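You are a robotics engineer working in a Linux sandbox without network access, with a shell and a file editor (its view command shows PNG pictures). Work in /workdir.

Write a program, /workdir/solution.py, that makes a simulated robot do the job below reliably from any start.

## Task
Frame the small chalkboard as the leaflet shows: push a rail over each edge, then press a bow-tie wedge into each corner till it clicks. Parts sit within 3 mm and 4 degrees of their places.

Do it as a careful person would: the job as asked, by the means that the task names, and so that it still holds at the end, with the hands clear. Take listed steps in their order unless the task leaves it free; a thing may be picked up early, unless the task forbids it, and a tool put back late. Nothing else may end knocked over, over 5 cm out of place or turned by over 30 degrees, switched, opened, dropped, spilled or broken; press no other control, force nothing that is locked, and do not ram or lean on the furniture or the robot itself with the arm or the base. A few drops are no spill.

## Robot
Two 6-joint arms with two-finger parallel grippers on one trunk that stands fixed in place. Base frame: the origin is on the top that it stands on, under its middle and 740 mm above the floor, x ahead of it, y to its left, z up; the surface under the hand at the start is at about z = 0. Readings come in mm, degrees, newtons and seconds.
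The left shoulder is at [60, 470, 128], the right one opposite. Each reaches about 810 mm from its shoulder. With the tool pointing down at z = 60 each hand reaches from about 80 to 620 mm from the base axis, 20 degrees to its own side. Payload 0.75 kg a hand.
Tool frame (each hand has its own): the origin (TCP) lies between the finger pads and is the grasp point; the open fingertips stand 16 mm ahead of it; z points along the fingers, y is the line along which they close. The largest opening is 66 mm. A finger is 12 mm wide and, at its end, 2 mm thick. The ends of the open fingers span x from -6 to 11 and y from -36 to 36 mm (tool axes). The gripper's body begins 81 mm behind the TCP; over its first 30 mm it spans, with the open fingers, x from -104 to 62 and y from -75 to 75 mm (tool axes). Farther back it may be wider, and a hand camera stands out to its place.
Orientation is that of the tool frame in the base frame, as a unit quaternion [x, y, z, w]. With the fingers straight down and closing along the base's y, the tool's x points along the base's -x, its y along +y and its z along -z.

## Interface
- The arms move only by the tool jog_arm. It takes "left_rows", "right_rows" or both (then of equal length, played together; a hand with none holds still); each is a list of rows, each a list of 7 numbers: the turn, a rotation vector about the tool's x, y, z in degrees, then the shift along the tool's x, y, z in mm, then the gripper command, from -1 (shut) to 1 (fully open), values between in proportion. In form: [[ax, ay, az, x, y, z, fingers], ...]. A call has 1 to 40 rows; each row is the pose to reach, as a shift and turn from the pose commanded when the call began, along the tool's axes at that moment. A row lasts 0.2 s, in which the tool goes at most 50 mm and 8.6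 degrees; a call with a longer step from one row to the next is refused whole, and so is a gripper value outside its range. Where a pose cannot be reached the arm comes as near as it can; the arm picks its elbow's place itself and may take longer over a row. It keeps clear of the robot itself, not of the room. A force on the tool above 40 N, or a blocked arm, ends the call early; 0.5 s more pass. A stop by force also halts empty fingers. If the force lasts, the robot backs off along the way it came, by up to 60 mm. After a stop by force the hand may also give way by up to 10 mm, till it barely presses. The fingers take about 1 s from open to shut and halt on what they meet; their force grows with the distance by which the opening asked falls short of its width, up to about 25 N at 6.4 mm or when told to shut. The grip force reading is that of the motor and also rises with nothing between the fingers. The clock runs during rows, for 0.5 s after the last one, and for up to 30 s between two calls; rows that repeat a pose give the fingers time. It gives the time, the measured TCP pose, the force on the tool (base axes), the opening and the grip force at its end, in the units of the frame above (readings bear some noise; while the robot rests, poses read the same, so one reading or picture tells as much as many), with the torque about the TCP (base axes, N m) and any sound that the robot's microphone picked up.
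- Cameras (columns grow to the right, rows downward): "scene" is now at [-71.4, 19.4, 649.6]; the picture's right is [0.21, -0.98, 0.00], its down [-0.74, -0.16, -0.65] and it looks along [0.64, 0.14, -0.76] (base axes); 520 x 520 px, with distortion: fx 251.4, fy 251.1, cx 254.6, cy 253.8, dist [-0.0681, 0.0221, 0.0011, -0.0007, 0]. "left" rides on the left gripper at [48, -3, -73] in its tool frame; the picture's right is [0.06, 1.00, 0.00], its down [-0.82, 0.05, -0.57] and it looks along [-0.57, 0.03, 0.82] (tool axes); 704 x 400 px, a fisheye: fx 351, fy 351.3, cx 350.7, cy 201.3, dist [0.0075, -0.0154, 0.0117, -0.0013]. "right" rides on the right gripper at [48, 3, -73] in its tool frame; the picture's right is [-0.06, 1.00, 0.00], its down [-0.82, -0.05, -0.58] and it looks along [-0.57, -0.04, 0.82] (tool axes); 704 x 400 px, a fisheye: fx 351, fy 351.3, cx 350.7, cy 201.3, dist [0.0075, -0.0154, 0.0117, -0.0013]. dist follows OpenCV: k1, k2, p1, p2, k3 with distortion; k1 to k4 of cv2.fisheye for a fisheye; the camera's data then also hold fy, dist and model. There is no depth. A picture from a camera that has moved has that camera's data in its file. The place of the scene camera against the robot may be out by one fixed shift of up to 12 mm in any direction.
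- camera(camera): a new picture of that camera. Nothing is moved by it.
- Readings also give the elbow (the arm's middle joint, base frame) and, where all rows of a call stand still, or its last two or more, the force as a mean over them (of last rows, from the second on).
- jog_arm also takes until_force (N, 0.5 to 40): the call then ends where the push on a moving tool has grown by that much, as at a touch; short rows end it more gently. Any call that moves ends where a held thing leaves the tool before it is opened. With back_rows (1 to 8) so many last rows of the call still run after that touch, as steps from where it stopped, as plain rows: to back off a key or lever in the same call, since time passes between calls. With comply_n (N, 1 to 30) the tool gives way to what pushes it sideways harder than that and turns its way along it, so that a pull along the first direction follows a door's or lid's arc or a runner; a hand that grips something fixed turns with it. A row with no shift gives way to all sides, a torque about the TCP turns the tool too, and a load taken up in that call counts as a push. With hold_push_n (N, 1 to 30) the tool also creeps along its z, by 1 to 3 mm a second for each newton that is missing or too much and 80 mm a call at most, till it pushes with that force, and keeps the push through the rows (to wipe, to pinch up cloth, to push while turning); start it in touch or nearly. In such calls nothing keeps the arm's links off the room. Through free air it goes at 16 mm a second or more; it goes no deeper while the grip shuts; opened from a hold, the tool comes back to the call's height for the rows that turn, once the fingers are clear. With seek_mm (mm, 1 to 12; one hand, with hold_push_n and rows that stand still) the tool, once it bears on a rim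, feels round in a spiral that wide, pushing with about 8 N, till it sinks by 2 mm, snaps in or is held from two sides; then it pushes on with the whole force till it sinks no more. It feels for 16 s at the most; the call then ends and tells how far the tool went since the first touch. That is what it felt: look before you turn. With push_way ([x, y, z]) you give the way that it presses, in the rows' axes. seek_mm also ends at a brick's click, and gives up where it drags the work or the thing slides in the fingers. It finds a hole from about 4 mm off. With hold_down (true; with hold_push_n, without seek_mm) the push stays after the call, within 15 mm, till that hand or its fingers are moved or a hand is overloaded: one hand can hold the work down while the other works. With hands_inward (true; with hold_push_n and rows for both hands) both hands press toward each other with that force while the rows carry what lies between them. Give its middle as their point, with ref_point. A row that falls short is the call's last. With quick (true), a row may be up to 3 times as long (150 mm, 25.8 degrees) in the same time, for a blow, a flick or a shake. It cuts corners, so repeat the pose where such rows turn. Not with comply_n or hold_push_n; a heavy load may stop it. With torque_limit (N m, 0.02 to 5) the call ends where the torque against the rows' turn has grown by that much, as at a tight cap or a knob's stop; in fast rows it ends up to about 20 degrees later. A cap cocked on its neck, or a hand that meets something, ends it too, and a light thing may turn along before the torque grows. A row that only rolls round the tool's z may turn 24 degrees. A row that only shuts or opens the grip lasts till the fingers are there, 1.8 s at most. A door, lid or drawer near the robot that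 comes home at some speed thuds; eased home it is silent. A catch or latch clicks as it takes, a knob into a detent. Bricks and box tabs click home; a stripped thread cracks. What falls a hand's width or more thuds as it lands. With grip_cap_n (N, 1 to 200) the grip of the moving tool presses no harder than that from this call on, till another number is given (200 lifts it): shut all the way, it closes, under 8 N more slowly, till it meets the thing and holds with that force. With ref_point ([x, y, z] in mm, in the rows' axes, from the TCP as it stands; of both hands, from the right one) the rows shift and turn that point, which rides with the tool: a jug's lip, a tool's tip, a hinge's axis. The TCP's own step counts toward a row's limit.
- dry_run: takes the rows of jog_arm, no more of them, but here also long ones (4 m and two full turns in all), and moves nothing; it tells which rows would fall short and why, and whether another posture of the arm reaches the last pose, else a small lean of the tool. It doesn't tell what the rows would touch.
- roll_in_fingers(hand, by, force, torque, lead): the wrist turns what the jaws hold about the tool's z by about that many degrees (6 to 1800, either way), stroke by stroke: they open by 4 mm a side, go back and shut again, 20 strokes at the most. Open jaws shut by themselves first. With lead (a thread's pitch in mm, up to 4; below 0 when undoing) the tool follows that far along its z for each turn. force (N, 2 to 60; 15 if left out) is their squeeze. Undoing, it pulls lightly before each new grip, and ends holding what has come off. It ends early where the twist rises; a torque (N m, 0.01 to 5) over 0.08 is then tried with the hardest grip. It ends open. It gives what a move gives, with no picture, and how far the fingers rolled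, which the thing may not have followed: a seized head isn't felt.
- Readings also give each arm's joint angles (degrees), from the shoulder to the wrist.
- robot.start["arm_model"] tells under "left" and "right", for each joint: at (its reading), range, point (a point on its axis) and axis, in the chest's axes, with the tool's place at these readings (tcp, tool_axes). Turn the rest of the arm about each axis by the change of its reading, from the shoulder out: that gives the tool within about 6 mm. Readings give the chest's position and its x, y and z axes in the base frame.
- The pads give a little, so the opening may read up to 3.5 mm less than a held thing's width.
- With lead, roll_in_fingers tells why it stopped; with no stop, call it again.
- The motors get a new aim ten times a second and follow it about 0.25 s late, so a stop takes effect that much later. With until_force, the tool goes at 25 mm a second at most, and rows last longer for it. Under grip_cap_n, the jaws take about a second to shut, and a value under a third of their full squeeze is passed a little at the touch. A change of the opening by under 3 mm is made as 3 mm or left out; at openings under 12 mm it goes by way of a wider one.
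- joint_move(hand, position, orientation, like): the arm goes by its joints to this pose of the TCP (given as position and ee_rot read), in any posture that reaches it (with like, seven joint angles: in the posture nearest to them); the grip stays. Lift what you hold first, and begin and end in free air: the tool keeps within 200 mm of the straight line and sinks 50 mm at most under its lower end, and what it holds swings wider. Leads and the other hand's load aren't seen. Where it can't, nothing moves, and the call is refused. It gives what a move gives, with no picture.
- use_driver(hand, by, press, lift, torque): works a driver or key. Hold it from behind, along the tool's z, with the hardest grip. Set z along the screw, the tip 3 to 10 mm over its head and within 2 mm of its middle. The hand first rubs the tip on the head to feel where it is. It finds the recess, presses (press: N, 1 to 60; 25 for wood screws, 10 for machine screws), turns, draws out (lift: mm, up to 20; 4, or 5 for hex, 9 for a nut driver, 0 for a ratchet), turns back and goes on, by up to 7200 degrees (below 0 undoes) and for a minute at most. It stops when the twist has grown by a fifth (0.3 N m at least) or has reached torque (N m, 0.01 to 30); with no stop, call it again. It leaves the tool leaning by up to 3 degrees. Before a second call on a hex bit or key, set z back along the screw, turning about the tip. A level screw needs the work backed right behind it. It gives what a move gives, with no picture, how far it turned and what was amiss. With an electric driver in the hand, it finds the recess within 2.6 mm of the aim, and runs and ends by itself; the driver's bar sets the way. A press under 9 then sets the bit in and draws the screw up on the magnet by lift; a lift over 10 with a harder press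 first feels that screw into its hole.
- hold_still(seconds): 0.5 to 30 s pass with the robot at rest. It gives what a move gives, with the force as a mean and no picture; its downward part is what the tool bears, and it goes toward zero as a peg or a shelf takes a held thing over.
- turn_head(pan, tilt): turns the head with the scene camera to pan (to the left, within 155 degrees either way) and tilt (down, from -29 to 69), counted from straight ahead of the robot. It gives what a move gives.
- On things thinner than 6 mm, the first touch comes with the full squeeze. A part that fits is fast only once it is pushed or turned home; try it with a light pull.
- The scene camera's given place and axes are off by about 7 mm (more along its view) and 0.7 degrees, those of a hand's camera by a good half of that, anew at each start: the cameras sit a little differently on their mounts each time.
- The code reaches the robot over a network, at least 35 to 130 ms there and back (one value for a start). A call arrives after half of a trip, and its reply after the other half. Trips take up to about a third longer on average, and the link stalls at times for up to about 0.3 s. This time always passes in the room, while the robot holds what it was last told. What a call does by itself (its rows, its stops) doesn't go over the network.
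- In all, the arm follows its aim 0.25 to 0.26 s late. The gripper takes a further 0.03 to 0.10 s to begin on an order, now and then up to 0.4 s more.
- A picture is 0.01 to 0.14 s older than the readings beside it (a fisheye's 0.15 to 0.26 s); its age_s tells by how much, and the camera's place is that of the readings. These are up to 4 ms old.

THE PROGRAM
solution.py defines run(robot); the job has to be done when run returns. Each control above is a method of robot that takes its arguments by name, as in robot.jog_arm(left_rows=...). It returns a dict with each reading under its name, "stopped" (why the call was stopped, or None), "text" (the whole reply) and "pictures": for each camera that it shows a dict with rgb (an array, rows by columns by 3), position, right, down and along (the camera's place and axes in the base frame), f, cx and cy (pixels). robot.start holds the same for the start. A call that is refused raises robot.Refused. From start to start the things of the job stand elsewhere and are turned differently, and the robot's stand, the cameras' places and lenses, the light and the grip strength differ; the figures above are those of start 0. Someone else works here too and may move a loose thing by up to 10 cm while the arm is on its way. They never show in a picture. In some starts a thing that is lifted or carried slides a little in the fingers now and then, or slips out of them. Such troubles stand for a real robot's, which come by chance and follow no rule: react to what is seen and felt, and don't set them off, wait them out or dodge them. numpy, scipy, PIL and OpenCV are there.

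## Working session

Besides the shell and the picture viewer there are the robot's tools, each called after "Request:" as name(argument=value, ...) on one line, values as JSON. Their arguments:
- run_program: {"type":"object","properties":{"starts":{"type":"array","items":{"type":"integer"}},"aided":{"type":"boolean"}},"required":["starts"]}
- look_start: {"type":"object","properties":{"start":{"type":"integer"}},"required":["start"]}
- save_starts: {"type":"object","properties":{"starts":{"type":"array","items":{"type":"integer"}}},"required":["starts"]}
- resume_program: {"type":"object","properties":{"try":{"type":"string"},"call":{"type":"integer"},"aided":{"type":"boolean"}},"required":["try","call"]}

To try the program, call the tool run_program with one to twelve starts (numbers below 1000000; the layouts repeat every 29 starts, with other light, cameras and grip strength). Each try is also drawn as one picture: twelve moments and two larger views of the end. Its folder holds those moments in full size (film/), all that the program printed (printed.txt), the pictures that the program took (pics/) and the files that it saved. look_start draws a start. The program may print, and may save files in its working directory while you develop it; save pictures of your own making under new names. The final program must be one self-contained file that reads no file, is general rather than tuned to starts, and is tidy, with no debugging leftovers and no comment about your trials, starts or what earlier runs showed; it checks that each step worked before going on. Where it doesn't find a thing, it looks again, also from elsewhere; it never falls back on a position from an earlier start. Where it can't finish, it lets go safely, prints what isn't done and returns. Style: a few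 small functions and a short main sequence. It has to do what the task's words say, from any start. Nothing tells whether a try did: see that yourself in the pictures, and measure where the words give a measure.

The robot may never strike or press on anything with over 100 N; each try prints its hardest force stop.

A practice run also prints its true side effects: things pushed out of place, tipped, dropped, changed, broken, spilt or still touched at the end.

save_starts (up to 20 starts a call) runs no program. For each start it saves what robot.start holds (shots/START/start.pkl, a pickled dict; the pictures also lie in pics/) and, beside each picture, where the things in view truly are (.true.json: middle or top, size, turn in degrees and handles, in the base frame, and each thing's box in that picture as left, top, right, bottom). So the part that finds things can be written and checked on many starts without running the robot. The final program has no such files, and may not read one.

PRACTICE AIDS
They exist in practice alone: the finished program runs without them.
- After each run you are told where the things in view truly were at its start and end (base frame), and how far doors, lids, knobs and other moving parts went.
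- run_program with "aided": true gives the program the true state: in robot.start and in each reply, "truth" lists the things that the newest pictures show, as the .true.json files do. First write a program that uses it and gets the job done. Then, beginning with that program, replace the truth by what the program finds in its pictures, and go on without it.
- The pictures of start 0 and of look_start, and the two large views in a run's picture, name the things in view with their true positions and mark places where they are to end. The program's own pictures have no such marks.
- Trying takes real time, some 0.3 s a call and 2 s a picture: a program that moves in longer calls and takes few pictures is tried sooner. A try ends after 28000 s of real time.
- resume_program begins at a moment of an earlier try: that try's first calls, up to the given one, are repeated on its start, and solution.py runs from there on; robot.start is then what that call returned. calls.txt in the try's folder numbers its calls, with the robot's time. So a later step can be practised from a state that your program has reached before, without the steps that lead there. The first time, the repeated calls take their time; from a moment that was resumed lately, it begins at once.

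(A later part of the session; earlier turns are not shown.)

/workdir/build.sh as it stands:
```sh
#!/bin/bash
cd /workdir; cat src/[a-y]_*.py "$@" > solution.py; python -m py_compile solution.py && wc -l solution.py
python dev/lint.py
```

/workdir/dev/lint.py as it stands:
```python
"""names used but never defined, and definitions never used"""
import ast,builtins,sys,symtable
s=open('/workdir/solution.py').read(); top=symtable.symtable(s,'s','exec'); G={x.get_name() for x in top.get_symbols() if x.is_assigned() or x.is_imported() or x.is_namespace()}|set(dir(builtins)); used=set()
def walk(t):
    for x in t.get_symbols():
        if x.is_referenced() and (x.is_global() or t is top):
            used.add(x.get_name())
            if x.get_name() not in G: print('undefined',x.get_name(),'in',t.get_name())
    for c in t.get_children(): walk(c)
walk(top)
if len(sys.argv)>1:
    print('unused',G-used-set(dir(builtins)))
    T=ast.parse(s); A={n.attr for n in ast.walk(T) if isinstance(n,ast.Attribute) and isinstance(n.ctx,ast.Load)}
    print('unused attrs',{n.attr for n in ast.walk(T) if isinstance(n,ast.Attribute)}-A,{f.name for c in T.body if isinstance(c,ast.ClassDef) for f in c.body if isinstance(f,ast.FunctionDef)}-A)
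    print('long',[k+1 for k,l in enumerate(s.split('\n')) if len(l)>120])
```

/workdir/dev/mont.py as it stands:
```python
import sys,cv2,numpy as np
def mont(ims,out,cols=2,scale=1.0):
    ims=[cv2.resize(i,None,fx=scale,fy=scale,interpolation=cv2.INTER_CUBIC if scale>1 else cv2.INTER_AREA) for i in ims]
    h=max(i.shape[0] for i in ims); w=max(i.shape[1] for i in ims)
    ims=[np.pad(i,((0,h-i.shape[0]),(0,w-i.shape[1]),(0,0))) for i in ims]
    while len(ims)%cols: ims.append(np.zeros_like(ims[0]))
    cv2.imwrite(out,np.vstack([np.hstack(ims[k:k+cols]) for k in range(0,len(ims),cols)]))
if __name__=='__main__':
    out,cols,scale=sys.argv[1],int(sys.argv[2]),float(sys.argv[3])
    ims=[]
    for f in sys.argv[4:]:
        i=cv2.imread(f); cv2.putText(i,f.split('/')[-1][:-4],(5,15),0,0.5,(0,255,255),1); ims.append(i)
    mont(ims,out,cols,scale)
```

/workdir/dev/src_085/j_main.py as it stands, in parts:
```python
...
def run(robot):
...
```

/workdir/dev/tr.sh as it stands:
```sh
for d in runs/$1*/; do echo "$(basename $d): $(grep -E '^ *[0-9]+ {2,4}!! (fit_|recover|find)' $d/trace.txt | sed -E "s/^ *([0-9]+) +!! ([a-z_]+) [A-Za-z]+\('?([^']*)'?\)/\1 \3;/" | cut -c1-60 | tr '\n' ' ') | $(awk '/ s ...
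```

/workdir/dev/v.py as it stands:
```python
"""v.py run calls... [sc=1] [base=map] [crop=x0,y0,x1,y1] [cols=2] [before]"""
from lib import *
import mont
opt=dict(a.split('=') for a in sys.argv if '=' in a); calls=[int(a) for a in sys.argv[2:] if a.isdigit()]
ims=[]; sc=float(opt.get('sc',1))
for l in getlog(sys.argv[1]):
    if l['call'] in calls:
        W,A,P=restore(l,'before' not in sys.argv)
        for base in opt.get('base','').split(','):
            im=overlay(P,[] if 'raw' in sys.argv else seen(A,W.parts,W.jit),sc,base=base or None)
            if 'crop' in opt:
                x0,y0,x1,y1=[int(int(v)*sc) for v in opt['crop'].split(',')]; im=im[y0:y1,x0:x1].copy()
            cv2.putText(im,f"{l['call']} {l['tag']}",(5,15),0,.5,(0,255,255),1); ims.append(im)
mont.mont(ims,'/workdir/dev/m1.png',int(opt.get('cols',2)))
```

Request:
run_program(starts=[170,161,148,171,172,173,174,175,176,177,178,179])

```text
start 170: the program ran to its end; ended at 1313 s after 725 calls; force stops 0; side effects: none; picture: runs/085_start170/film.png
truly, at the start (base frame, mm): grooved frame rail middle [369.0, 396.0, 11.0], turned -170.0 degrees; grooved frame rail middle [312.0, -82.0, 11.0], turned 168.0 degrees; grooved frame rail middle [421.0, -188.0, 11.0], turned -167.0 degrees; grooved frame rail middle [377.0, 299.0, 11.0], turned 172.0 degrees; bow-tie wedge middle [365.0, 487.0, 7.0], turned 109.0 degrees; bow-tie wedge middle [540.0, 483.0, 7.0], turned 111.0 degrees; bow-tie wedge middle [243.0, 23.0, 7.0], turned 166.0 degrees; bow-tie wedge middle [237.0, 82.0, 7.0], turned 102.0 degrees; pumpkin rib middle [365.0, -349.0, 67.0], turned 90.0 degrees; pumpkin rib middle [430.0, -349.0, 67.0], turned 90.0 degrees; slotted oak stand middle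 [365.0, -535.0, 64.0], turned -90.0 degrees; pumpkin rib middle [300.0, -349.0, 67.0], turned 90.0 degrees; pumpkin leaflet middle [619.0, -535.0, 133.0], turned -90.0 degrees; lantern roof middle [285.0, 672.0, 34.0], turned -88.0 degrees; grooved corner post middle [380.0, 800.0, 70.0], turned 90.0 degrees; grooved corner post middle [310.0, 800.0, 70.0], turned 0.0 degrees
truly, at the end (base frame, mm): grooved frame rail middle [359.0, 218.0, 11.0], turned 179.0 degrees; grooved frame rail middle [359.0, 33.0, 11.0], turned -1.0 degrees; grooved frame rail middle [267.0, 127.0, 11.0], turned -90.0 degrees; grooved frame rail middle [451.0, 124.0, 11.0], turned 90.0 degrees; bow-tie wedge middle [269.0, 37.0, 20.0], turned -90.0 degrees; bow-tie wedge middle [449.0, 35.0, 20.0], turned -1.0 degrees; bow-tie wedge middle [449.0, 214.0, 20.0], turned -90.0 degrees; bow-tie wedge middle [269.0, 217.0, 20.0], turned 180.0 degrees; pumpkin rib middle [300.0, -349.0, 67.0], turned 90.0 degrees; pumpkin rib middle [365.0, -349.0, 67.0], turned 90.0 degrees; pumpkin rib middle [430.0, -349.0, 67.0], turned 90.0 degrees; slotted oak stand middle [365.0, -535.0, 64.0], turned -90.0 degrees; lantern roof middle [285.0, 672.0, 34.0], turned -88.0 degrees; carrying ring middle [150.0, 730.0, 24.0], turned -60.0 degrees; grooved corner post middle [310.0, 800.0, 70.0], turned 0.0 degrees; grooved corner post middle [380.0, 800.0, 70.0], turned 90.0 degrees
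The chalkboard is framed.
cpu 41.904994505 calls 725 pics 110

start 161: the program ran to its end; ended at 1271 s after 698 calls; force stops 0; side effects: none; picture: runs/085_start161/film.png
truly, at the start (base frame, mm): grooved frame rail middle [360.0, 380.0, 11.0], turned 180.0 degrees; grooved frame rail middle [323.0, -18.0, 11.0], turned 174.0 degrees; grooved frame rail middle [381.0, -121.0, 11.0], turned -10.0 degrees; grooved frame rail middle [380.0, 288.0, 11.0], turned -21.0 degrees; bow-tie wedge middle [203.0, 447.0, 7.0], turned 95.0 degrees; bow-tie wedge middle [424.0, 476.0, 7.0], turned -82.0 degrees; bow-tie wedge middle [296.0, -222.0, 7.0], turned -122.0 degrees; bow-tie wedge middle [566.0, -127.0, 7.0], turned -173.0 degrees; small lettered chalkboard middle [360.0, 125.0, 8.0], turned -90.0 degrees; frame leaflet middle [611.0, 119.0, 133.0], turned -89.0 degrees; pumpkin rib middle [365.0, -349.0, 67.0], turned 90.0 degrees; pumpkin rib middle [300.0, -349.0, 67.0], turned 90.0 degrees; pumpkin rib middle [430.0, -349.0, 67.0], turned 90.0 degrees
truly, at the end (base frame, mm): grooved frame rail middle [361.0, 218.0, 11.0], turned -180.0 degrees; grooved frame rail middle [269.0, 126.0, 11.0], turned -90.0 degrees; grooved frame rail middle [361.0, 34.0, 11.0], turned 0.0 degrees; grooved frame rail middle [453.0, 127.0, 11.0], turned 90.0 degrees; bow-tie wedge middle [451.0, 37.0, 20.0], turned -180.0 degrees; bow-tie wedge middle [271.0, 36.0, 20.0], turned 90.0 degrees; bow-tie wedge middle [271.0, 216.0, 20.0], turned 1.0 degrees; bow-tie wedge middle [451.0, 217.0, 20.0], turned -90.0 degrees; pumpkin rib middle [300.0, -349.0, 67.0], turned 90.0 degrees; pumpkin rib middle [365.0, -349.0, 67.0], turned 90.0 degrees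; pumpkin rib middle [430.0, -349.0, 67.0], turned 90.0 degrees; slotted oak stand middle [365.0, -535.0, 64.0], turned -90.0 degrees; lantern roof middle [285.0, 672.0, 34.0], turned -88.0 degrees; carrying ring middle [150.0, 730.0, 24.0], turned -60.0 degrees; grooved corner post middle [310.0, 800.0, 70.0], turned 0.0 degrees; grooved corner post middle [380.0, 800.0, 70.0], turned 90.0 degrees
The chalkboard is framed.
cpu 35.461092677 calls 698 pics 90

start 148: the program ran to its end; ended at 1223 s after 729 calls; force stops 0; side effects: none; picture: runs/085_start148/film.png
truly, at the start (base frame, mm): grooved frame rail middle [323.0, 427.0, 11.0], turned 176.0 degrees; grooved frame rail middle [277.0, -23.0, 11.0], turned -13.0 degrees; grooved frame rail middle [409.0, -160.0, 11.0], turned 161.0 degrees; grooved frame rail middle [210.0, 320.0, 11.0], turned -175.0 degrees; bow-tie wedge middle [202.0, 545.0, 7.0], turned -5.0 degrees; bow-tie wedge middle [325.0, 490.0, 7.0], turned 12.0 degrees; bow-tie wedge middle [190.0, 126.0, 7.0], turned 161.0 degrees; bow-tie wedge middle [415.0, 60.0, 7.0], turned 48.0 degrees; slotted oak stand middle [315.0, -485.0, 64.0], turned -90.0 degrees; pumpkin leaflet middle [569.0, -485.0, 133.0], turned -90.0 degrees; pumpkin rib middle [380.0, -299.0, 67.0], turned 90.0 degrees; pumpkin rib middle [315.0, -299.0, 67.0], turned 90.0 degrees; pumpkin rib middle [250.0, -299.0, 67.0], turned 90.0 degrees; frame leaflet middle [559.0, 192.0, 133.0], turned -89.0 degrees; small lettered chalkboard middle [310.0, 175.0, 8.0], turned -90.0 degrees; lantern roof middle [235.0, 722.0, 34.0], turned -88.0 degrees
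truly, at the end (base frame, mm): grooved frame rail middle [309.0, 270.0, 11.0], turned -180.0 degrees; grooved frame rail middle [402.0, 178.0, 11.0], turned 90.0 degrees; grooved frame rail middle [311.0, 86.0, 11.0], turned 0.0 degrees; grooved frame rail middle [218.0, 178.0, 11.0], turned -90.0 degrees; bow-tie wedge middle [401.0, 88.0, 20.0], turned -180.0 degrees; bow-tie wedge middle [221.0, 88.0, 20.0], turned -90.0 degrees; bow-tie wedge middle [400.0, 268.0, 20.0], turned 90.0 degrees; bow-tie wedge middle [219.0, 267.0, 20.0], turned -180.0 degrees; pumpkin rib middle [250.0, -299.0, 67.0], turned 90.0 degrees; pumpkin rib middle [315.0, -299.0, 67.0], turned 90.0 degrees; pumpkin rib middle [380.0, -299.0, 67.0], turned 90.0 degrees; slotted oak stand middle [315.0, -485.0, 64.0], turned -90.0 degrees; lantern roof middle [235.0, 722.0, 34.0], turned -88.0 degrees; pumpkin leaflet middle [569.0, -485.0, 133.0], turned -90.0 degrees; small lettered chalkboard middle [310.0, 178.0, 8.0], turned -90.0 degrees; grooved corner post middle [260.0, 850.0, 70.0], turned 0.0 degrees
The chalkboard is framed.
cpu 38.406955697 calls 729 pics 101

start 171: the program ran to its end; ended at 1224 s after 710 calls; force stops 0; side effects: none; picture: runs/085_start171/film.png
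truly, at the start (base frame, mm): grooved frame rail middle [333.0, 382.0, 11.0], turned 171.0 degrees; grooved frame rail middle [350.0, -71.0, 11.0], turned -2.0 degrees; grooved frame rail middle [307.0, -173.0, 11.0], turned 9.0 degrees; grooved frame rail middle [312.0, 264.0, 11.0], turned -177.0 degrees; bow-tie wedge middle [183.0, 436.0, 7.0], turned -75.0 degrees; bow-tie wedge middle [504.0, 498.0, 7.0], turned 134.0 degrees; bow-tie wedge middle [329.0, -10.0, 7.0], turned 177.0 degrees; bow-tie wedge middle [462.0, -1.0, 7.0], turned -164.0 degrees; pumpkin rib middle [365.0, -349.0, 67.0], turned 90.0 degrees; pumpkin rib middle [430.0, -349.0, 67.0], turned 90.0 degrees; slotted oak stand middle [365.0, -535.0, 64.0], turned -90.0 degrees; pumpkin rib middle [300.0, -349.0, 67.0], turned 90.0 degrees; pumpkin leaflet middle [619.0, -535.0, 133.0], turned -90.0 degrees; small lettered chalkboard middle [360.0, 125.0, 8.0], turned -90.0 degrees; lantern roof middle [285.0, 672.0, 34.0], turned -88.0 degrees; carrying ring middle [150.0, 730.0, 24.0], turned -60.0 degrees
truly, at the end (base frame, mm): grooved frame rail middle [358.0, 218.0, 11.0], turned -180.0 degrees; grooved frame rail middle [451.0, 127.0, 11.0], turned 90.0 degrees; grooved frame rail middle [359.0, 34.0, 11.0], turned 0.0 degrees; grooved frame rail middle [267.0, 126.0, 11.0], turned -90.0 degrees; bow-tie wedge middle [269.0, 36.0, 20.0], turned 90.0 degrees; bow-tie wedge middle [449.0, 37.0, 20.0], turned 0.0 degrees; bow-tie wedge middle [268.0, 216.0, 20.0], turned 1.0 degrees; bow-tie wedge middle [449.0, 217.0, 20.0], turned -90.0 degrees; pumpkin rib middle [300.0, -349.0, 67.0], turned 90.0 degrees; pumpkin rib middle [365.0, -349.0, 67.0], turned 90.0 degrees; pumpkin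 rib middle [430.0, -349.0, 67.0], turned 90.0 degrees; slotted oak stand middle [365.0, -535.0, 64.0], turned -90.0 degrees; lantern roof middle [285.0, 672.0, 34.0], turned -88.0 degrees; carrying ring middle [150.0, 730.0, 24.0], turned -60.0 degrees; grooved corner post middle [310.0, 800.0, 70.0], turned 0.0 degrees; grooved corner post middle [380.0, 800.0, 70.0], turned 90.0 degrees
The chalkboard is framed.
cpu 37.012144192 calls 710 pics 97

start 172: the program ran to its end; ended at 1276 s after 748 calls; force stops 0; side effects: none; picture: runs/085_start172/film.png
truly, at the start (base frame, mm): grooved frame rail middle [313.0, 454.0, 11.0], turned 170.0 degrees; grooved frame rail middle [225.0, -17.0, 11.0], turned 10.0 degrees; grooved frame rail middle [425.0, -160.0, 11.0], turned 4.0 degrees; grooved frame rail middle [370.0, 354.0, 11.0], turned -173.0 degrees; bow-tie wedge middle [395.0, 529.0, 7.0], turned -3.0 degrees; bow-tie wedge middle [349.0, 272.0, 7.0], turned -153.0 degrees; bow-tie wedge middle [405.0, -45.0, 7.0], turned 141.0 degrees; small lettered chalkboard middle [360.0, 125.0, 8.0], turned -90.0 degrees; frame leaflet middle [616.0, 110.0, 133.0], turned -91.0 degrees; pumpkin rib middle [300.0, -349.0, 67.0], turned 90.0 degrees; pumpkin rib middle [365.0, -349.0, 67.0], turned 90.0 degrees; pumpkin rib middle [430.0, -349.0, 67.0], turned 90.0 degrees
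truly, at the end (base frame, mm): grooved frame rail middle [364.0, 219.0, 11.0], turned -179.0 degrees; grooved frame rail middle [272.0, 126.0, 11.0], turned -90.0 degrees; grooved frame rail middle [365.0, 35.0, 11.0], turned 1.0 degrees; grooved frame rail middle [456.0, 128.0, 11.0], turned 90.0 degrees; bow-tie wedge middle [275.0, 36.0, 20.0], turned -89.0 degrees; bow-tie wedge middle [455.0, 38.0, 20.0], turned 1.0 degrees; bow-tie wedge middle [274.0, 216.0, 20.0], turned -179.0 degrees; bow-tie wedge middle [454.0, 218.0, 20.0], turned -90.0 degrees; pumpkin rib middle [300.0, -349.0, 67.0], turned 90.0 degrees; pumpkin rib middle [365.0, -349.0, 67.0], turned 90.0 degrees; pumpkin rib middle [430.0, -349.0, 67.0], turned 90.0 degrees; slotted oak stand middle [365.0, -535.0, 64.0], turned -90.0 degrees; lantern roof middle [285.0, 672.0, 34.0], turned -88.0 degrees; carrying ring middle [150.0, 730.0, 24.0], turned -60.0 degrees; grooved corner post middle [310.0, 800.0, 70.0], turned 0.0 degrees; grooved corner post middle [380.0, 800.0, 70.0], turned 90.0 degrees
The chalkboard is framed.
cpu 37.583895131 calls 748 pics 101

start 173: the program ran to its end; ended at 1318 s after 744 calls; force stops 0; side effects: none; picture: runs/085_start173/film.png
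truly, at the start (base frame, mm): grooved frame rail middle [324.0, 372.0, 11.0], turned 180.0 degrees; grooved frame rail middle [353.0, -67.0, 11.0], turned 3.0 degrees; grooved frame rail middle [290.0, -166.0, 11.0], turned -2.0 degrees; grooved frame rail middle [370.0, 310.0, 11.0], turned -179.0 degrees; bow-tie wedge middle [244.0, 170.0, 7.0], turned 179.0 degrees; bow-tie wedge middle [186.0, 456.0, 7.0], turned -105.0 degrees; bow-tie wedge middle [392.0, -5.0, 7.0], turned 53.0 degrees; bow-tie wedge middle [436.0, -209.0, 7.0], turned -169.0 degrees; small lettered chalkboard middle [360.0, 125.0, 8.0], turned -90.0 degrees; frame leaflet middle [600.0, 180.0, 133.0], turned -89.0 degrees; pumpkin rib middle [365.0, -349.0, 67.0], turned 90.0 degrees; pumpkin rib middle [300.0, -349.0, 67.0], turned 90.0 degrees; pumpkin rib middle [430.0, -349.0, 67.0], turned 90.0 degrees; lantern roof middle [285.0, 672.0, 34.0], turned -88.0 degrees
truly, at the end (base frame, mm): grooved frame rail middle [358.0, 219.0, 11.0], turned -178.0 degrees; grooved frame rail middle [363.0, 35.0, 11.0], turned 2.0 degrees; grooved frame rail middle [269.0, 124.0, 11.0], turned -88.0 degrees; grooved frame rail middle [453.0, 129.0, 11.0], turned 92.0 degrees; bow-tie wedge middle [448.0, 219.0, 20.0], turned -88.0 degrees; bow-tie wedge middle [273.0, 34.0, 20.0], turned 91.0 degrees; bow-tie wedge middle [453.0, 39.0, 20.0], turned -179.0 degrees; bow-tie wedge middle [268.0, 214.0, 20.0], turned 1.0 degrees; pumpkin rib middle [300.0, -349.0, 67.0], turned 90.0 degrees; pumpkin rib middle [365.0, -349.0, 67.0], turned 90.0 degrees; pumpkin rib middle [430.0, -349.0, 67.0], turned 90.0 degrees; slotted oak stand middle [365.0, -535.0, 64.0], turned -90.0 degrees; lantern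 roof middle [285.0, 672.0, 34.0], turned -88.0 degrees; carrying ring middle [150.0, 730.0, 24.0], turned -60.0 degrees; grooved corner post middle [310.0, 800.0, 70.0], turned 0.0 degrees; grooved corner post middle [380.0, 800.0, 70.0], turned 90.0 degrees
The chalkboard is framed.
cpu 38.646476241 calls 744 pics 112

start 174: the program ran to its end; ended at 1175 s after 657 calls; force stops 0; side effects: none; picture: runs/085_start174/film.png
truly, at the start (base frame, mm): grooved frame rail middle [298.0, 423.0, 11.0], turned 96.0 degrees; grooved frame rail middle [296.0, -28.0, 11.0], turned 172.0 degrees; grooved frame rail middle [292.0, -134.0, 11.0], turned 3.0 degrees; grooved frame rail middle [245.0, 272.0, 11.0], turned -3.0 degrees; bow-tie wedge middle [491.0, 461.0, 7.0], turned 8.0 degrees; bow-tie wedge middle [444.0, 324.0, 7.0], turned 124.0 degrees; bow-tie wedge middle [229.0, -227.0, 7.0], turned -60.0 degrees; bow-tie wedge middle [399.0, -242.0, 7.0], turned -50.0 degrees; small lettered chalkboard middle [360.0, 125.0, 8.0], turned -90.0 degrees; pumpkin rib middle [365.0, -349.0, 67.0], turned 90.0 degrees; pumpkin rib middle [300.0, -349.0, 67.0], turned 90.0 degrees; pumpkin rib middle [430.0, -349.0, 67.0], turned 90.0 degrees; frame leaflet middle [605.0, 202.0, 133.0], turned -93.0 degrees
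truly, at the end (base frame, mm): grooved frame rail middle [361.0, 220.0, 11.0], turned 180.0 degrees; grooved frame rail middle [268.0, 128.0, 11.0], turned -90.0 degrees; grooved frame rail middle [361.0, 36.0, 11.0], turned 0.0 degrees; grooved frame rail middle [453.0, 127.0, 11.0], turned 90.0 degrees; bow-tie wedge middle [451.0, 37.0, 20.0], turned 0.0 degrees; bow-tie wedge middle [270.0, 38.0, 20.0], turned -90.0 degrees; bow-tie wedge middle [451.0, 217.0, 20.0], turned -90.0 degrees; bow-tie wedge middle [271.0, 218.0, 20.0], turned 180.0 degrees; pumpkin rib middle [300.0, -349.0, 67.0], turned 90.0 degrees; pumpkin rib middle [365.0, -349.0, 67.0], turned 90.0 degrees; pumpkin rib middle [430.0, -349.0, 67.0], turned 90.0 degrees; slotted oak stand middle [365.0, -535.0, 64.0], turned -90.0 degrees; lantern roof middle [285.0, 672.0, 34.0], turned -88.0 degrees; carrying ring middle [150.0, 730.0, 24.0], turned -60.0 degrees; grooved corner post middle [310.0, 800.0, 70.0], turned 0.0 degrees; grooved corner post middle [380.0, 800.0, 70.0], turned 90.0 degrees
The chalkboard is framed.
cpu 35.386309522 calls 657 pics 94

start 175: the program ran to its end; ended at 1388 s after 779 calls; force stops 0; side effects: none; picture: runs/085_start175/film.png
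truly, at the start (base frame, mm): grooved frame rail middle [368.0, 389.0, 11.0], turned 2.0 degrees; grooved frame rail middle [349.0, -31.0, 11.0], turned 23.0 degrees; grooved frame rail middle [522.0, -236.0, 11.0], turned -177.0 degrees; grooved frame rail middle [314.0, 313.0, 11.0], turned -170.0 degrees; bow-tie wedge middle [388.0, 475.0, 7.0], turned 108.0 degrees; bow-tie wedge middle [588.0, 485.0, 7.0], turned 20.0 degrees; bow-tie wedge middle [183.0, -221.0, 7.0], turned 93.0 degrees; bow-tie wedge middle [370.0, -202.0, 7.0], turned -111.0 degrees; small lettered chalkboard middle [360.0, 125.0, 8.0], turned -90.0 degrees; frame leaflet middle [609.0, 155.0, 133.0], turned -91.0 degrees; pumpkin rib middle [365.0, -349.0, 67.0], turned 90.0 degrees; pumpkin rib middle [300.0, -349.0, 67.0], turned 90.0 degrees; pumpkin rib middle [430.0, -349.0, 67.0], turned 90.0 degrees; lantern roof middle [285.0, 672.0, 34.0], turned -88.0 degrees
truly, at the end (base frame, mm): grooved frame rail middle [364.0, 220.0, 11.0], turned 179.0 degrees; grooved frame rail middle [362.0, 35.0, 11.0], turned 0.0 degrees; grooved frame rail middle [271.0, 128.0, 11.0], turned -91.0 degrees; grooved frame rail middle [455.0, 127.0, 11.0], turned 89.0 degrees; bow-tie wedge middle [272.0, 38.0, 20.0], turned -91.0 degrees; bow-tie wedge middle [452.0, 36.0, 20.0], turned 179.0 degrees; bow-tie wedge middle [274.0, 219.0, 20.0], turned 179.0 degrees; bow-tie wedge middle [454.0, 217.0, 20.0], turned -90.0 degrees; pumpkin rib middle [300.0, -349.0, 67.0], turned 90.0 degrees; pumpkin rib middle [365.0, -349.0, 67.0], turned 90.0 degrees; pumpkin rib middle [430.0, -349.0, 67.0], turned 90.0 degrees; slotted oak stand middle [365.0, -535.0, 64.0], turned -90.0 degrees; lantern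 roof middle [285.0, 672.0, 34.0], turned -88.0 degrees; carrying ring middle [150.0, 730.0, 24.0], turned -60.0 degrees; grooved corner post middle [310.0, 800.0, 70.0], turned 0.0 degrees; grooved corner post middle [380.0, 800.0, 70.0], turned 90.0 degrees
The chalkboard is framed.
cpu 39.349267844 calls 779 pics 114

start 176: the program ran to its end; ended at 1283 s after 761 calls; force stops 0; side effects: none; picture: runs/085_start176/film.png
truly, at the start (base frame, mm): grooved frame rail middle [286.0, 368.0, 11.0], turned 180.0 degrees; grooved frame rail middle [194.0, -61.0, 11.0], turned -3.0 degrees; grooved frame rail middle [208.0, -151.0, 11.0], turned 1.0 degrees; grooved frame rail middle [260.0, 310.0, 11.0], turned 180.0 degrees; bow-tie wedge middle [358.0, 429.0, 7.0], turned -5.0 degrees; bow-tie wedge middle [222.0, 251.0, 7.0], turned -136.0 degrees; bow-tie wedge middle [270.0, -272.0, 7.0], turned -18.0 degrees; bow-tie wedge middle [381.0, -248.0, 7.0], turned 147.0 degrees; pumpkin leaflet middle [519.0, -535.0, 133.0], turned -90.0 degrees; pumpkin rib middle [330.0, -349.0, 67.0], turned 90.0 degrees; pumpkin rib middle [265.0, -349.0, 67.0], turned 90.0 degrees; slotted oak stand middle [265.0, -535.0, 64.0], turned -90.0 degrees; small lettered chalkboard middle [260.0, 125.0, 8.0], turned -90.0 degrees; pumpkin rib middle [200.0, -349.0, 67.0], turned 90.0 degrees; frame leaflet middle [498.0, 75.0, 133.0], turned -95.0 degrees
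truly, at the end (base frame, mm): grooved frame rail middle [263.0, 222.0, 11.0], turned 179.0 degrees; grooved frame rail middle [260.0, 37.0, 11.0], turned -1.0 degrees; grooved frame rail middle [169.0, 131.0, 11.0], turned -91.0 degrees; grooved frame rail middle [354.0, 128.0, 11.0], turned 89.0 degrees; bow-tie wedge middle [170.0, 41.0, 20.0], turned -91.0 degrees; bow-tie wedge middle [350.0, 38.0, 20.0], turned -1.0 degrees; bow-tie wedge middle [173.0, 221.0, 20.0], turned 179.0 degrees; bow-tie wedge middle [353.0, 218.0, 20.0], turned -91.0 degrees; pumpkin rib middle [265.0, -349.0, 67.0], turned 90.0 degrees; pumpkin rib middle [200.0, -349.0, 67.0], turned 90.0 degrees; pumpkin rib middle [330.0, -349.0, 67.0], turned 90.0 degrees; slotted oak stand middle [265.0, -535.0, 64.0], turned -90.0 degrees; lantern roof middle [185.0, 672.0, 34.0], turned -88.0 degrees; pumpkin leaflet middle [519.0, -535.0, 133.0], turned -90.0 degrees; grooved corner post middle [280.0, 800.0, 70.0], turned 90.0 degrees; mug middle [535.0, 685.0, 48.0], turned 60.0 degrees
The chalkboard is framed.
cpu 38.27411523 calls 761 pics 108

start 177: the program ran to its end; ended at 1483 s after 892 calls; force stops 0; side effects: none; picture: runs/085_start177/film.png
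truly, at the start (base frame, mm): grooved frame rail middle [323.0, 427.0, 11.0], turned 176.0 degrees; grooved frame rail middle [277.0, -23.0, 11.0], turned -13.0 degrees; grooved frame rail middle [409.0, -160.0, 11.0], turned 161.0 degrees; grooved frame rail middle [210.0, 320.0, 11.0], turned -175.0 degrees; bow-tie wedge middle [202.0, 545.0, 7.0], turned -5.0 degrees; bow-tie wedge middle [325.0, 490.0, 7.0], turned 12.0 degrees; bow-tie wedge middle [190.0, 126.0, 7.0], turned 161.0 degrees; bow-tie wedge middle [415.0, 60.0, 7.0], turned 48.0 degrees; slotted oak stand middle [315.0, -485.0, 64.0], turned -90.0 degrees; pumpkin leaflet middle [569.0, -485.0, 133.0], turned -90.0 degrees; pumpkin rib middle [380.0, -299.0, 67.0], turned 90.0 degrees; pumpkin rib middle [315.0, -299.0, 67.0], turned 90.0 degrees; pumpkin rib middle [250.0, -299.0, 67.0], turned 90.0 degrees; small lettered chalkboard middle [310.0, 175.0, 8.0], turned -90.0 degrees; frame leaflet middle [559.0, 192.0, 133.0], turned -89.0 degrees; lantern roof middle [235.0, 722.0, 34.0], turned -88.0 degrees
truly, at the end (base frame, mm): grooved frame rail middle [313.0, 268.0, 11.0], turned 179.0 degrees; grooved frame rail middle [402.0, 174.0, 11.0], turned 88.0 degrees; grooved frame rail middle [308.0, 84.0, 11.0], turned -1.0 degrees; grooved frame rail middle [218.0, 178.0, 11.0], turned -92.0 degrees; bow-tie wedge middle [398.0, 84.0, 20.0], turned 179.0 degrees; bow-tie wedge middle [218.0, 87.0, 20.0], turned -92.0 degrees; bow-tie wedge middle [403.0, 264.0, 20.0], turned 89.0 degrees; bow-tie wedge middle [223.0, 268.0, 20.0], turned 179.0 degrees; pumpkin rib middle [250.0, -299.0, 67.0], turned 90.0 degrees; pumpkin rib middle [315.0, -299.0, 67.0], turned 90.0 degrees;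 pumpkin rib middle [380.0, -299.0, 67.0], turned 90.0 degrees; slotted oak stand middle [315.0, -485.0, 64.0], turned -90.0 degrees; lantern roof middle [235.0, 722.0, 34.0], turned -88.0 degrees; pumpkin leaflet middle [569.0, -485.0, 133.0], turned -90.0 degrees; small lettered chalkboard middle [310.0, 176.0, 8.0], turned -91.0 degrees; grooved corner post middle [260.0, 850.0, 70.0], turned 0.0 degrees
The chalkboard is framed.
cpu 43.464998146 calls 892 pics 125

start 178: the program ran to its end; ended at 1617 s after 882 calls; force stops 0; side effects: none; picture: runs/085_start178/film.png
truly, at the start (base frame, mm): grooved frame rail middle [431.0, 413.0, 11.0], turned 163.0 degrees; grooved frame rail middle [362.0, -35.0, 11.0], turned -9.0 degrees; grooved frame rail middle [372.0, -114.0, 11.0], turned -5.0 degrees; grooved frame rail middle [346.0, 277.0, 11.0], turned -164.0 degrees; bow-tie wedge middle [278.0, 420.0, 7.0], turned 173.0 degrees; bow-tie wedge middle [336.0, 510.0, 7.0], turned 1.0 degrees; bow-tie wedge middle [399.0, -222.0, 7.0], turned 59.0 degrees; bow-tie wedge middle [174.0, -145.0, 7.0], turned 5.0 degrees; small lettered chalkboard middle [360.0, 125.0, 8.0], turned -90.0 degrees; frame leaflet middle [600.0, 26.0, 133.0], turned -89.0 degrees; pumpkin rib middle [300.0, -349.0, 67.0], turned 90.0 degrees; pumpkin rib middle [365.0, -349.0, 67.0], turned 90.0 degrees; pumpkin rib middle [430.0, -349.0, 67.0], turned 90.0 degrees
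truly, at the end (base frame, mm): grooved frame rail middle [361.0, 217.0, 11.0], turned -180.0 degrees; grooved frame rail middle [361.0, 33.0, 11.0], turned 0.0 degrees; grooved frame rail middle [453.0, 126.0, 11.0], turned 90.0 degrees; grooved frame rail middle [269.0, 125.0, 11.0], turned -90.0 degrees; bow-tie wedge middle [271.0, 35.0, 20.0], turned 90.0 degrees; bow-tie wedge middle [451.0, 35.0, 20.0], turned 180.0 degrees; bow-tie wedge middle [271.0, 215.0, 20.0], turned -180.0 degrees; bow-tie wedge middle [451.0, 216.0, 20.0], turned 90.0 degrees; pumpkin rib middle [300.0, -349.0, 67.0], turned 90.0 degrees; pumpkin rib middle [365.0, -349.0, 67.0], turned 90.0 degrees; pumpkin rib middle [430.0, -349.0, 67.0], turned 90.0 degrees; slotted oak stand middle [365.0, -535.0, 64.0], turned -90.0 degrees; lantern roof middle [285.0, 672.0, 34.0], turned -88.0 degrees; carrying ring middle [150.0, 730.0, 24.0], turned -60.0 degrees; grooved corner post middle [310.0, 800.0, 70.0], turned 0.0 degrees; grooved corner post middle [380.0, 800.0, 70.0], turned 90.0 degrees
The chalkboard is framed.
cpu 40.47454974 calls 882 pics 109

start 179: the program ran to its end; ended at 1169 s after 671 calls; force stops 0; side effects: none; picture: runs/085_start179/film.png
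truly, at the start (base frame, mm): grooved frame rail middle [284.0, 459.0, 11.0], turned -162.0 degrees; grooved frame rail middle [221.0, 10.0, 11.0], turned 160.0 degrees; grooved frame rail middle [325.0, -97.0, 11.0], turned -1.0 degrees; grooved frame rail middle [341.0, 347.0, 11.0], turned -9.0 degrees; bow-tie wedge middle [368.0, 586.0, 7.0], turned -20.0 degrees; bow-tie wedge middle [511.0, 538.0, 7.0], turned 156.0 degrees; bow-tie wedge middle [256.0, -181.0, 7.0], turned 47.0 degrees; bow-tie wedge middle [532.0, -133.0, 7.0], turned -122.0 degrees; slotted oak stand middle [365.0, -485.0, 64.0], turned -90.0 degrees; pumpkin rib middle [365.0, -299.0, 67.0], turned 90.0 degrees; pumpkin rib middle [430.0, -299.0, 67.0], turned 90.0 degrees; pumpkin rib middle [300.0, -299.0, 67.0], turned 90.0 degrees; pumpkin leaflet middle [619.0, -485.0, 133.0], turned -90.0 degrees; frame leaflet middle [599.0, 245.0, 133.0], turned -94.0 degrees; lantern roof middle [285.0, 722.0, 34.0], turned -88.0 degrees; small lettered chalkboard middle [360.0, 175.0, 8.0], turned -90.0 degrees
truly, at the end (base frame, mm): grooved frame rail middle [359.0, 268.0, 11.0], turned -180.0 degrees; grooved frame rail middle [360.0, 84.0, 11.0], turned 0.0 degrees; grooved frame rail middle [267.0, 176.0, 11.0], turned -90.0 degrees; grooved frame rail middle [451.0, 176.0, 11.0], turned 90.0 degrees; bow-tie wedge middle [269.0, 86.0, 20.0], turned -90.0 degrees; bow-tie wedge middle [450.0, 86.0, 20.0], turned 0.0 degrees; bow-tie wedge middle [269.0, 266.0, 20.0], turned -179.0 degrees; bow-tie wedge middle [449.0, 266.0, 20.0], turned -90.0 degrees; pumpkin rib middle [300.0, -299.0, 67.0], turned 90.0 degrees; pumpkin rib middle [365.0, -299.0, 67.0], turned 90.0 degrees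; pumpkin rib middle [430.0, -299.0, 67.0], turned 90.0 degrees; slotted oak stand middle [365.0, -485.0, 64.0], turned -90.0 degrees; lantern roof middle [285.0, 722.0, 34.0], turned -88.0 degrees; small lettered chalkboard middle [359.0, 176.0, 8.0], turned -90.0 degrees; carrying ring middle [150.0, 780.0, 24.0], turned -60.0 degrees; pumpkin leaflet middle [619.0, -485.0, 133.0], turned -90.0 degrees
The chalkboard is framed.
cpu 37.313191113 calls 671 pics 99
```

```bash
cd /workdir; bash dev/tr.sh 085 2>&1 | cut -c1-400; cd dev; python t112.py | grep -E '^085|^[0-9]+$'; cd ..; for d in runs/085*/; do awk -v d=$d '/ fetch  W/{g=0} / grasp left/{split($0,a,"[][]"); split(a[2],b," "); if(b[3]>25.3 && /28 3$/) print d,$0}' $d/trace.txt; done | cut -c1-140
```

```text
085_start148:  |  [0.6] 4.9* [1.1] -4.6 [0.1] 4.2* [0.6] 3.5* [0.3] 4.2*
085_start161:  |  [-0.6] 4.3* [1.5] -1.1 4.2* [2.4] 4.5* [-0.2] 4.2*
085_start170: 88 a part is not where it was;  |  [1.8] 2.1* [1.7] 4.1* [-1.0] 4.6* [-0.3] 4.0*
085_start171: 531 a part is not where it was;  |  [1.3] 3.4* [0.4] -0.6 4.2* [-0.7] 4.4* [-0.2] 4.5*
085_start172:  |  [-1.1] -0.4 4.7* [1.2] -1.7 2.0* [1.7] -0.7 4.2* [1.2] 1.8*
085_start173:  |  [1.6] 2.6* [0.0] 4.1* [-0.4] 2.2* [-0.3] 4.0*
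085_start174:  |  [-0.4] 4.4* [0.6] 5.1* [1.1] 3.1* [0.3] 2.5*
085_start175:  |  [-0.1] -0.7 4.4* [0.0] 3.2* [0.4] 4.6* [-0.6] 3.0*
085_start176:  |  [0.7] 3.6* [0.6] 3.6* [0.2] 3.2* [-0.2] -1.4 3.9*
085_start177: 331 a part is not where it was;  |  [0.3] 3.1* [0.9] 3.4* [0.8] -1.1 2.4* [1.1] -2.0 -2.5 -2.7 1.2*
085_start178: 520 the rails do not meet in a corner;  |  [0.4] 3.7* [0.4] -1.1 -1.1 -1.2 [0.3] 3.7* [-0.1] 4.5* [0.1] 2.3*
085_start179:  |  [0.0] 3.7* [0.2] 4.0* [1.6] 4.2* [0.5] 2.1*
085_start177 746 lean 0 miss -1.8 pro 3.4..2.7 [20.9] 21.5 22.0 22.2 18.3
085_start179 599 lean 0 miss -1.1 pro 3.1..2.9 [21.5] 18.0
085_start173 541 lean 0 miss -2.5 pro 3.2..3.1 [22.4] 18.8
085_start174 583 lean 0 miss -0.5 pro 3.5..3.3 [21.7] 17.8
085_start175 711 lean 0 miss -0.2 pro 3.4..3.4 [22.6] 18.1
085_start172 396 lean 10 miss 0.7 pro 3.7..3.6 [20.8] 21.0 17.3
085_start177 608 lean 0 miss -0.1 pro 4.1..3.8 [21.2] 20.9 17.4
085_start178 357 lean 20 miss -0.4 pro 4.3..4.1 [21.6] 21.4 21.3 21.4
085_start171 434 lean 10 miss 0.6 pro 5.3..4.7 [21.6] 20.7 15.9
085_start176 650 lean 0 miss -0.5 pro 4.4..4.7 [22.2] 22.2 16.9
085_start161 353 lean 30 miss -0.8 pro 5.0..4.9 [20.5] 20.1 14.9
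085_start175 311 lean 0 miss 0.4 pro 5.6..5.7 [22.1] 21.4 16.3
085_start172 265 lean -20 miss 0.1 pro 6.9..7.1 [23.1] 22.1 17.0
085_start172 523 lean -20 miss -0.2 pro 7.4..7.4 [20.3] 19.6 14.7
085_start148 417 lean 30 miss -0.2 pro 4.5..9.4 [20.9] 24.1 [21.9] 16.3
184
runs/085_start170/ 456      grasp left [537.64 487.23  25.32] y66l10s0 28 3
```

```bash
cd /workdir; for s in "171 531" "177 331" "170 88"; do set -- $s; echo "== $1"; awk -v c=$2 '$1>=c-8 && $1<=c+6' runs/085_start$1/trace.txt | grep -v -E '\. (move|lined|bow)' | cut -c1-210; done; cd dev; python - <<'E'
import subprocess,cv2,numpy as np
ims=[]
for r,c in(('85/171',531),('85/177',331)):
    subprocess.run(['python','v.py',r,str(c),'cols=1']); ims.append(cv2.imread('m1.png'))
cv2.imwrite('m2.png',np.hstack(ims))
E
```

```text
== 171
525      board 0.71 [9. 3.] -0.8
525     -> B[355.18 127.8    0.77] R[263.13 127.25 -89.77] R[356.81  34.44   0.98] R[447.1  128.99  90.59] R[ 354.65  219.98 -179.05] W[265.73  36.61 -44.57] W[ 446.36   38.13 -134.16] W[195.83 -12.14  91.04] W
525    fetch  W[194.67  48.71  89.82] ([444.43 219.22 135.77] [444.43 219.22 315.77]) 16 (left)
525      easiest <28> W[194.67  48.71  89.82] 16 14
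527       -> (left [ 0.   4.  22.4]y90l0s0 [444.43 219.22 135.77]) 0.0s
530      look left W[194.67  48.71  89.82]
531        measure False [0.25 0.   0.  ]  W[194.67  48.71  89.82] jit 0.03 0.01
531        measure False [0.25 0.   0.  ]  W[195.82  49.37 119.82] jit 0.03 0.01
531        measure False [0.33 0.   0.  ]  W[184.17  69.71 119.82] jit 0.03 0.01
531        measure False [0.27 0.   0.  ]  W[189.14  61.03 119.82] jit 0.03 0.01
531        measure False [0.42 0.   0.  ]  W[179.19  78.38 119.82] jit 0.03 0.01
531        !! look Trouble('a part is not where it was')
531      !! fetch Trouble('a part is not where it was')
531    !! fit_wedge Trouble('a part is not where it was')
531  let_go right
531  let_go left
534  fit_wedge  90
534    close_corner  90
== 177
323         gaps [-0.03 -0.58 -0.13] [-0.88 -0.04 -0.25] [-0.21  0.91  0.44] [-1.98 -1.5  -0.07] share 1.00
323    survey 
326      board 0.73 [6. 3.] 0.3
326     -> B[312.27 177.81  -0.31] R[220.04 177.68 -90.37] R[311.88  85.68  -0.24] R[404.47 177.95  90.  ] R[312.99 271.43 179.56] W[330. 497.  60.] W[207. 551.  36.] W[132.29  20.7   59.88] W[131.29 -76.21 -30
326    fetch  W[330. 497.  60.] ([221.67  87.86 -45.31] [221.67  87.86 134.69]) 16 (left)
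326      easiest <28> W[330. 497.  60.] 16 14
328       -> (left [ 0.   4.  22.4]y90l0s0 [221.67  87.86 -45.31]) 0.0s
330      look left W[330. 497.  60.]
331        measure False [0.26 0.   0.  ]  W[330. 497.  60.] jit 0.14 0.07
331        measure False [0.26 0.   0.  ]  W[322.5 497.   90. ] jit 0.14 0.07
331        measure False [0.34 0.   0.  ]  W[322.5 519.5  90. ] jit 0.14 0.07
331        measure False [0.29 0.   0.  ]  W[322.5 509.5  90. ] jit 0.14 0.07
331        measure False [0.47 0.   0.  ]  W[322.5 529.5  90. ] jit 0.14 0.07
331        !! look Trouble('a part is not where it was')
331      !! fetch Trouble('a part is not where it was')
331    !! fit_wedge Trouble('a part is not where it was')
331  let_go right
331  let_go left
333  fit_wedge  270
333    close_corner  270
337         gaps [ 0.07 -0.52 -0.04] [-0.81 -0.22 -0.15] [-0.09  0.93  0.41] [-2.39 -1.37 -0.21] share 1.00
337    survey 
== 170
 80            measure True [0.96 0.94 0.98]  B[359.03 126.6    0.33] jit 0.06 0.03 [ 0.68  0.06  0.6  -2.09 -0.92  1.02 -0.36  0.47]
 83            measure True [0.92 0.88 0.97]  B[359.18 126.67   0.41] jit 0.09 0.06 [ 0.59  0.08  0.61 -2.05 -0.9   0.91 -0.49  0.51]
 85         -> (right [ 8.85  0.   22.16]y0l-20s0 [251.2  126.22 270.22]) 1.5s
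 87        look right R[ 420. -184.  192.]
 88          measure False [0.05 0.01 0.02]  R[ 420. -184.  192.] jit 0.06 0.04
 88          measure False [0.48 0.9  0.  ] ends 0.02 0.5 R[ 421.9  -192.95  192.  ] jit 0.13 0.04
 88          measure False [0.5  0.87 0.  ] ends 0.02 0.3 R[ 400.5 -197.5  192. ] jit 0.13 0.04
 88          measure False [0.52 0.92 0.02] ends 0.02 0.6 R[ 410.28 -195.42  192.  ] jit 0.13 0.04
 88          measure False [0.53 0.89 0.03] ends 0.03 0.1 R[ 390.72 -199.58  192.  ] jit 0.13 0.04
 88          !! look Trouble('a part is not where it was')
 88        !! fetch Trouble('a part is not where it was')
 88      !! lay_rail Trouble('a part is not where it was')
 88    !! fit_rail Trouble('a part is not where it was')
 88  let_go right
 90  let_go left
 91  fit_rail  270
 91    lay_rail  270
 91      survey 
 93        board 0.84 [-3.  0.] -0.4
 93       -> B[359.18 126.67   0.41] R[312. -79. 168.] R[375. 302. 171.] R[372. 398. 192.] R[ 372. -199.  192.] W[537. 482. 156.] W[363. 485. 156.] W[166.56  20.37  -0.24] W[168.38 -44.56 120.28] 3.5s
 93      fetch  R[ 372. -199.  192.] ([253.19 125.91 270.41]) 0 (left right)
 93        easiest <14> R[ 372. -199.  192.] 0 14
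```

View /workdir/dev/m2.png

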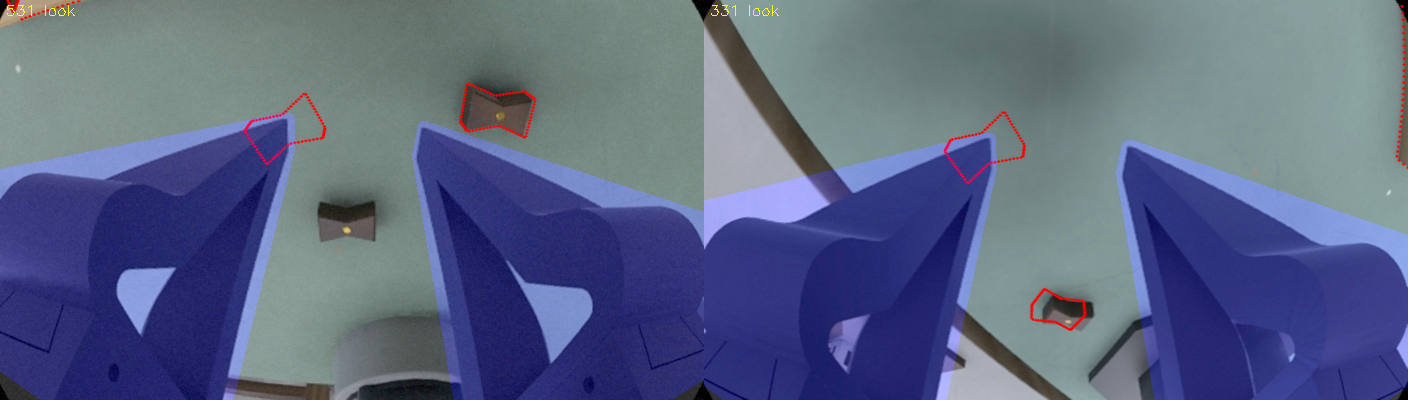

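```bash
cd /workdir; ./build.sh; python dev/lint.py 1; grep -n -E 'open\(|pickle|truth|print\(|note\(' solution.py; awk 'length>120' solution.py | wc -l; grep -n -E '^\s*#' solution.py | grep -v -- '-----' | cut -c1-150; cp solution.py dev/final_086.py
```

```text
1674 solution.py
unused {'RAIL_PROFILE', 'run'}
unused attrs set() {'__init__'}
long []
1672:        print('The chalkboard is framed.')
1674:        print(f'Gave up: {trouble}. Not done: ' + ', '.join(step[0] for step in steps))
0
218:        # Sunlight makes the mat yellower than it is in the shade, and from afar the dark wood too.
267:            # An edge does not show in front of a thing of its own colour either.
286:        # A wedge's faces take on the colour of what is near, so right at its contour any contrast counts.
481:        # Low things may be open at their edge, so they count as high as what is right behind it.
484:        # The tall things are leaflets, which lean back from their foot.
490:        # What stands on the next table keeps back from its edge.
531:            # In a socket, a wedge's side may be lost in its shadow.
592:        # Errors of the six joints, of the shoulder's place, and of the camera's place and axes.
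842:            # On a straight path, an elbow that is nearly stretched may bend the wrong way.
932:    # A rail hides an edge, which makes the board seem to lie farther from it.
966:        # What is not to be seen on the mat may lie on another part, or right beside it.
1241:        # A wedge may turn between fingers that do not take it by its ends.
1254:            # Held so low, a wedge could not enter its socket before the fingertips meet the rails.
1289:        # A wedge is a small spot, unlike the dark edge of a table.
1415:        # A part with nothing to lean on cannot lie at a slant.
1457:            # Gripping anew takes the arm's weight off the rail.
1576:            # The camera looks at a slant, so a socket that lies lower than it seems is also farther off.
1592:    # Under load the fingertips creep away from the shoulder.
```

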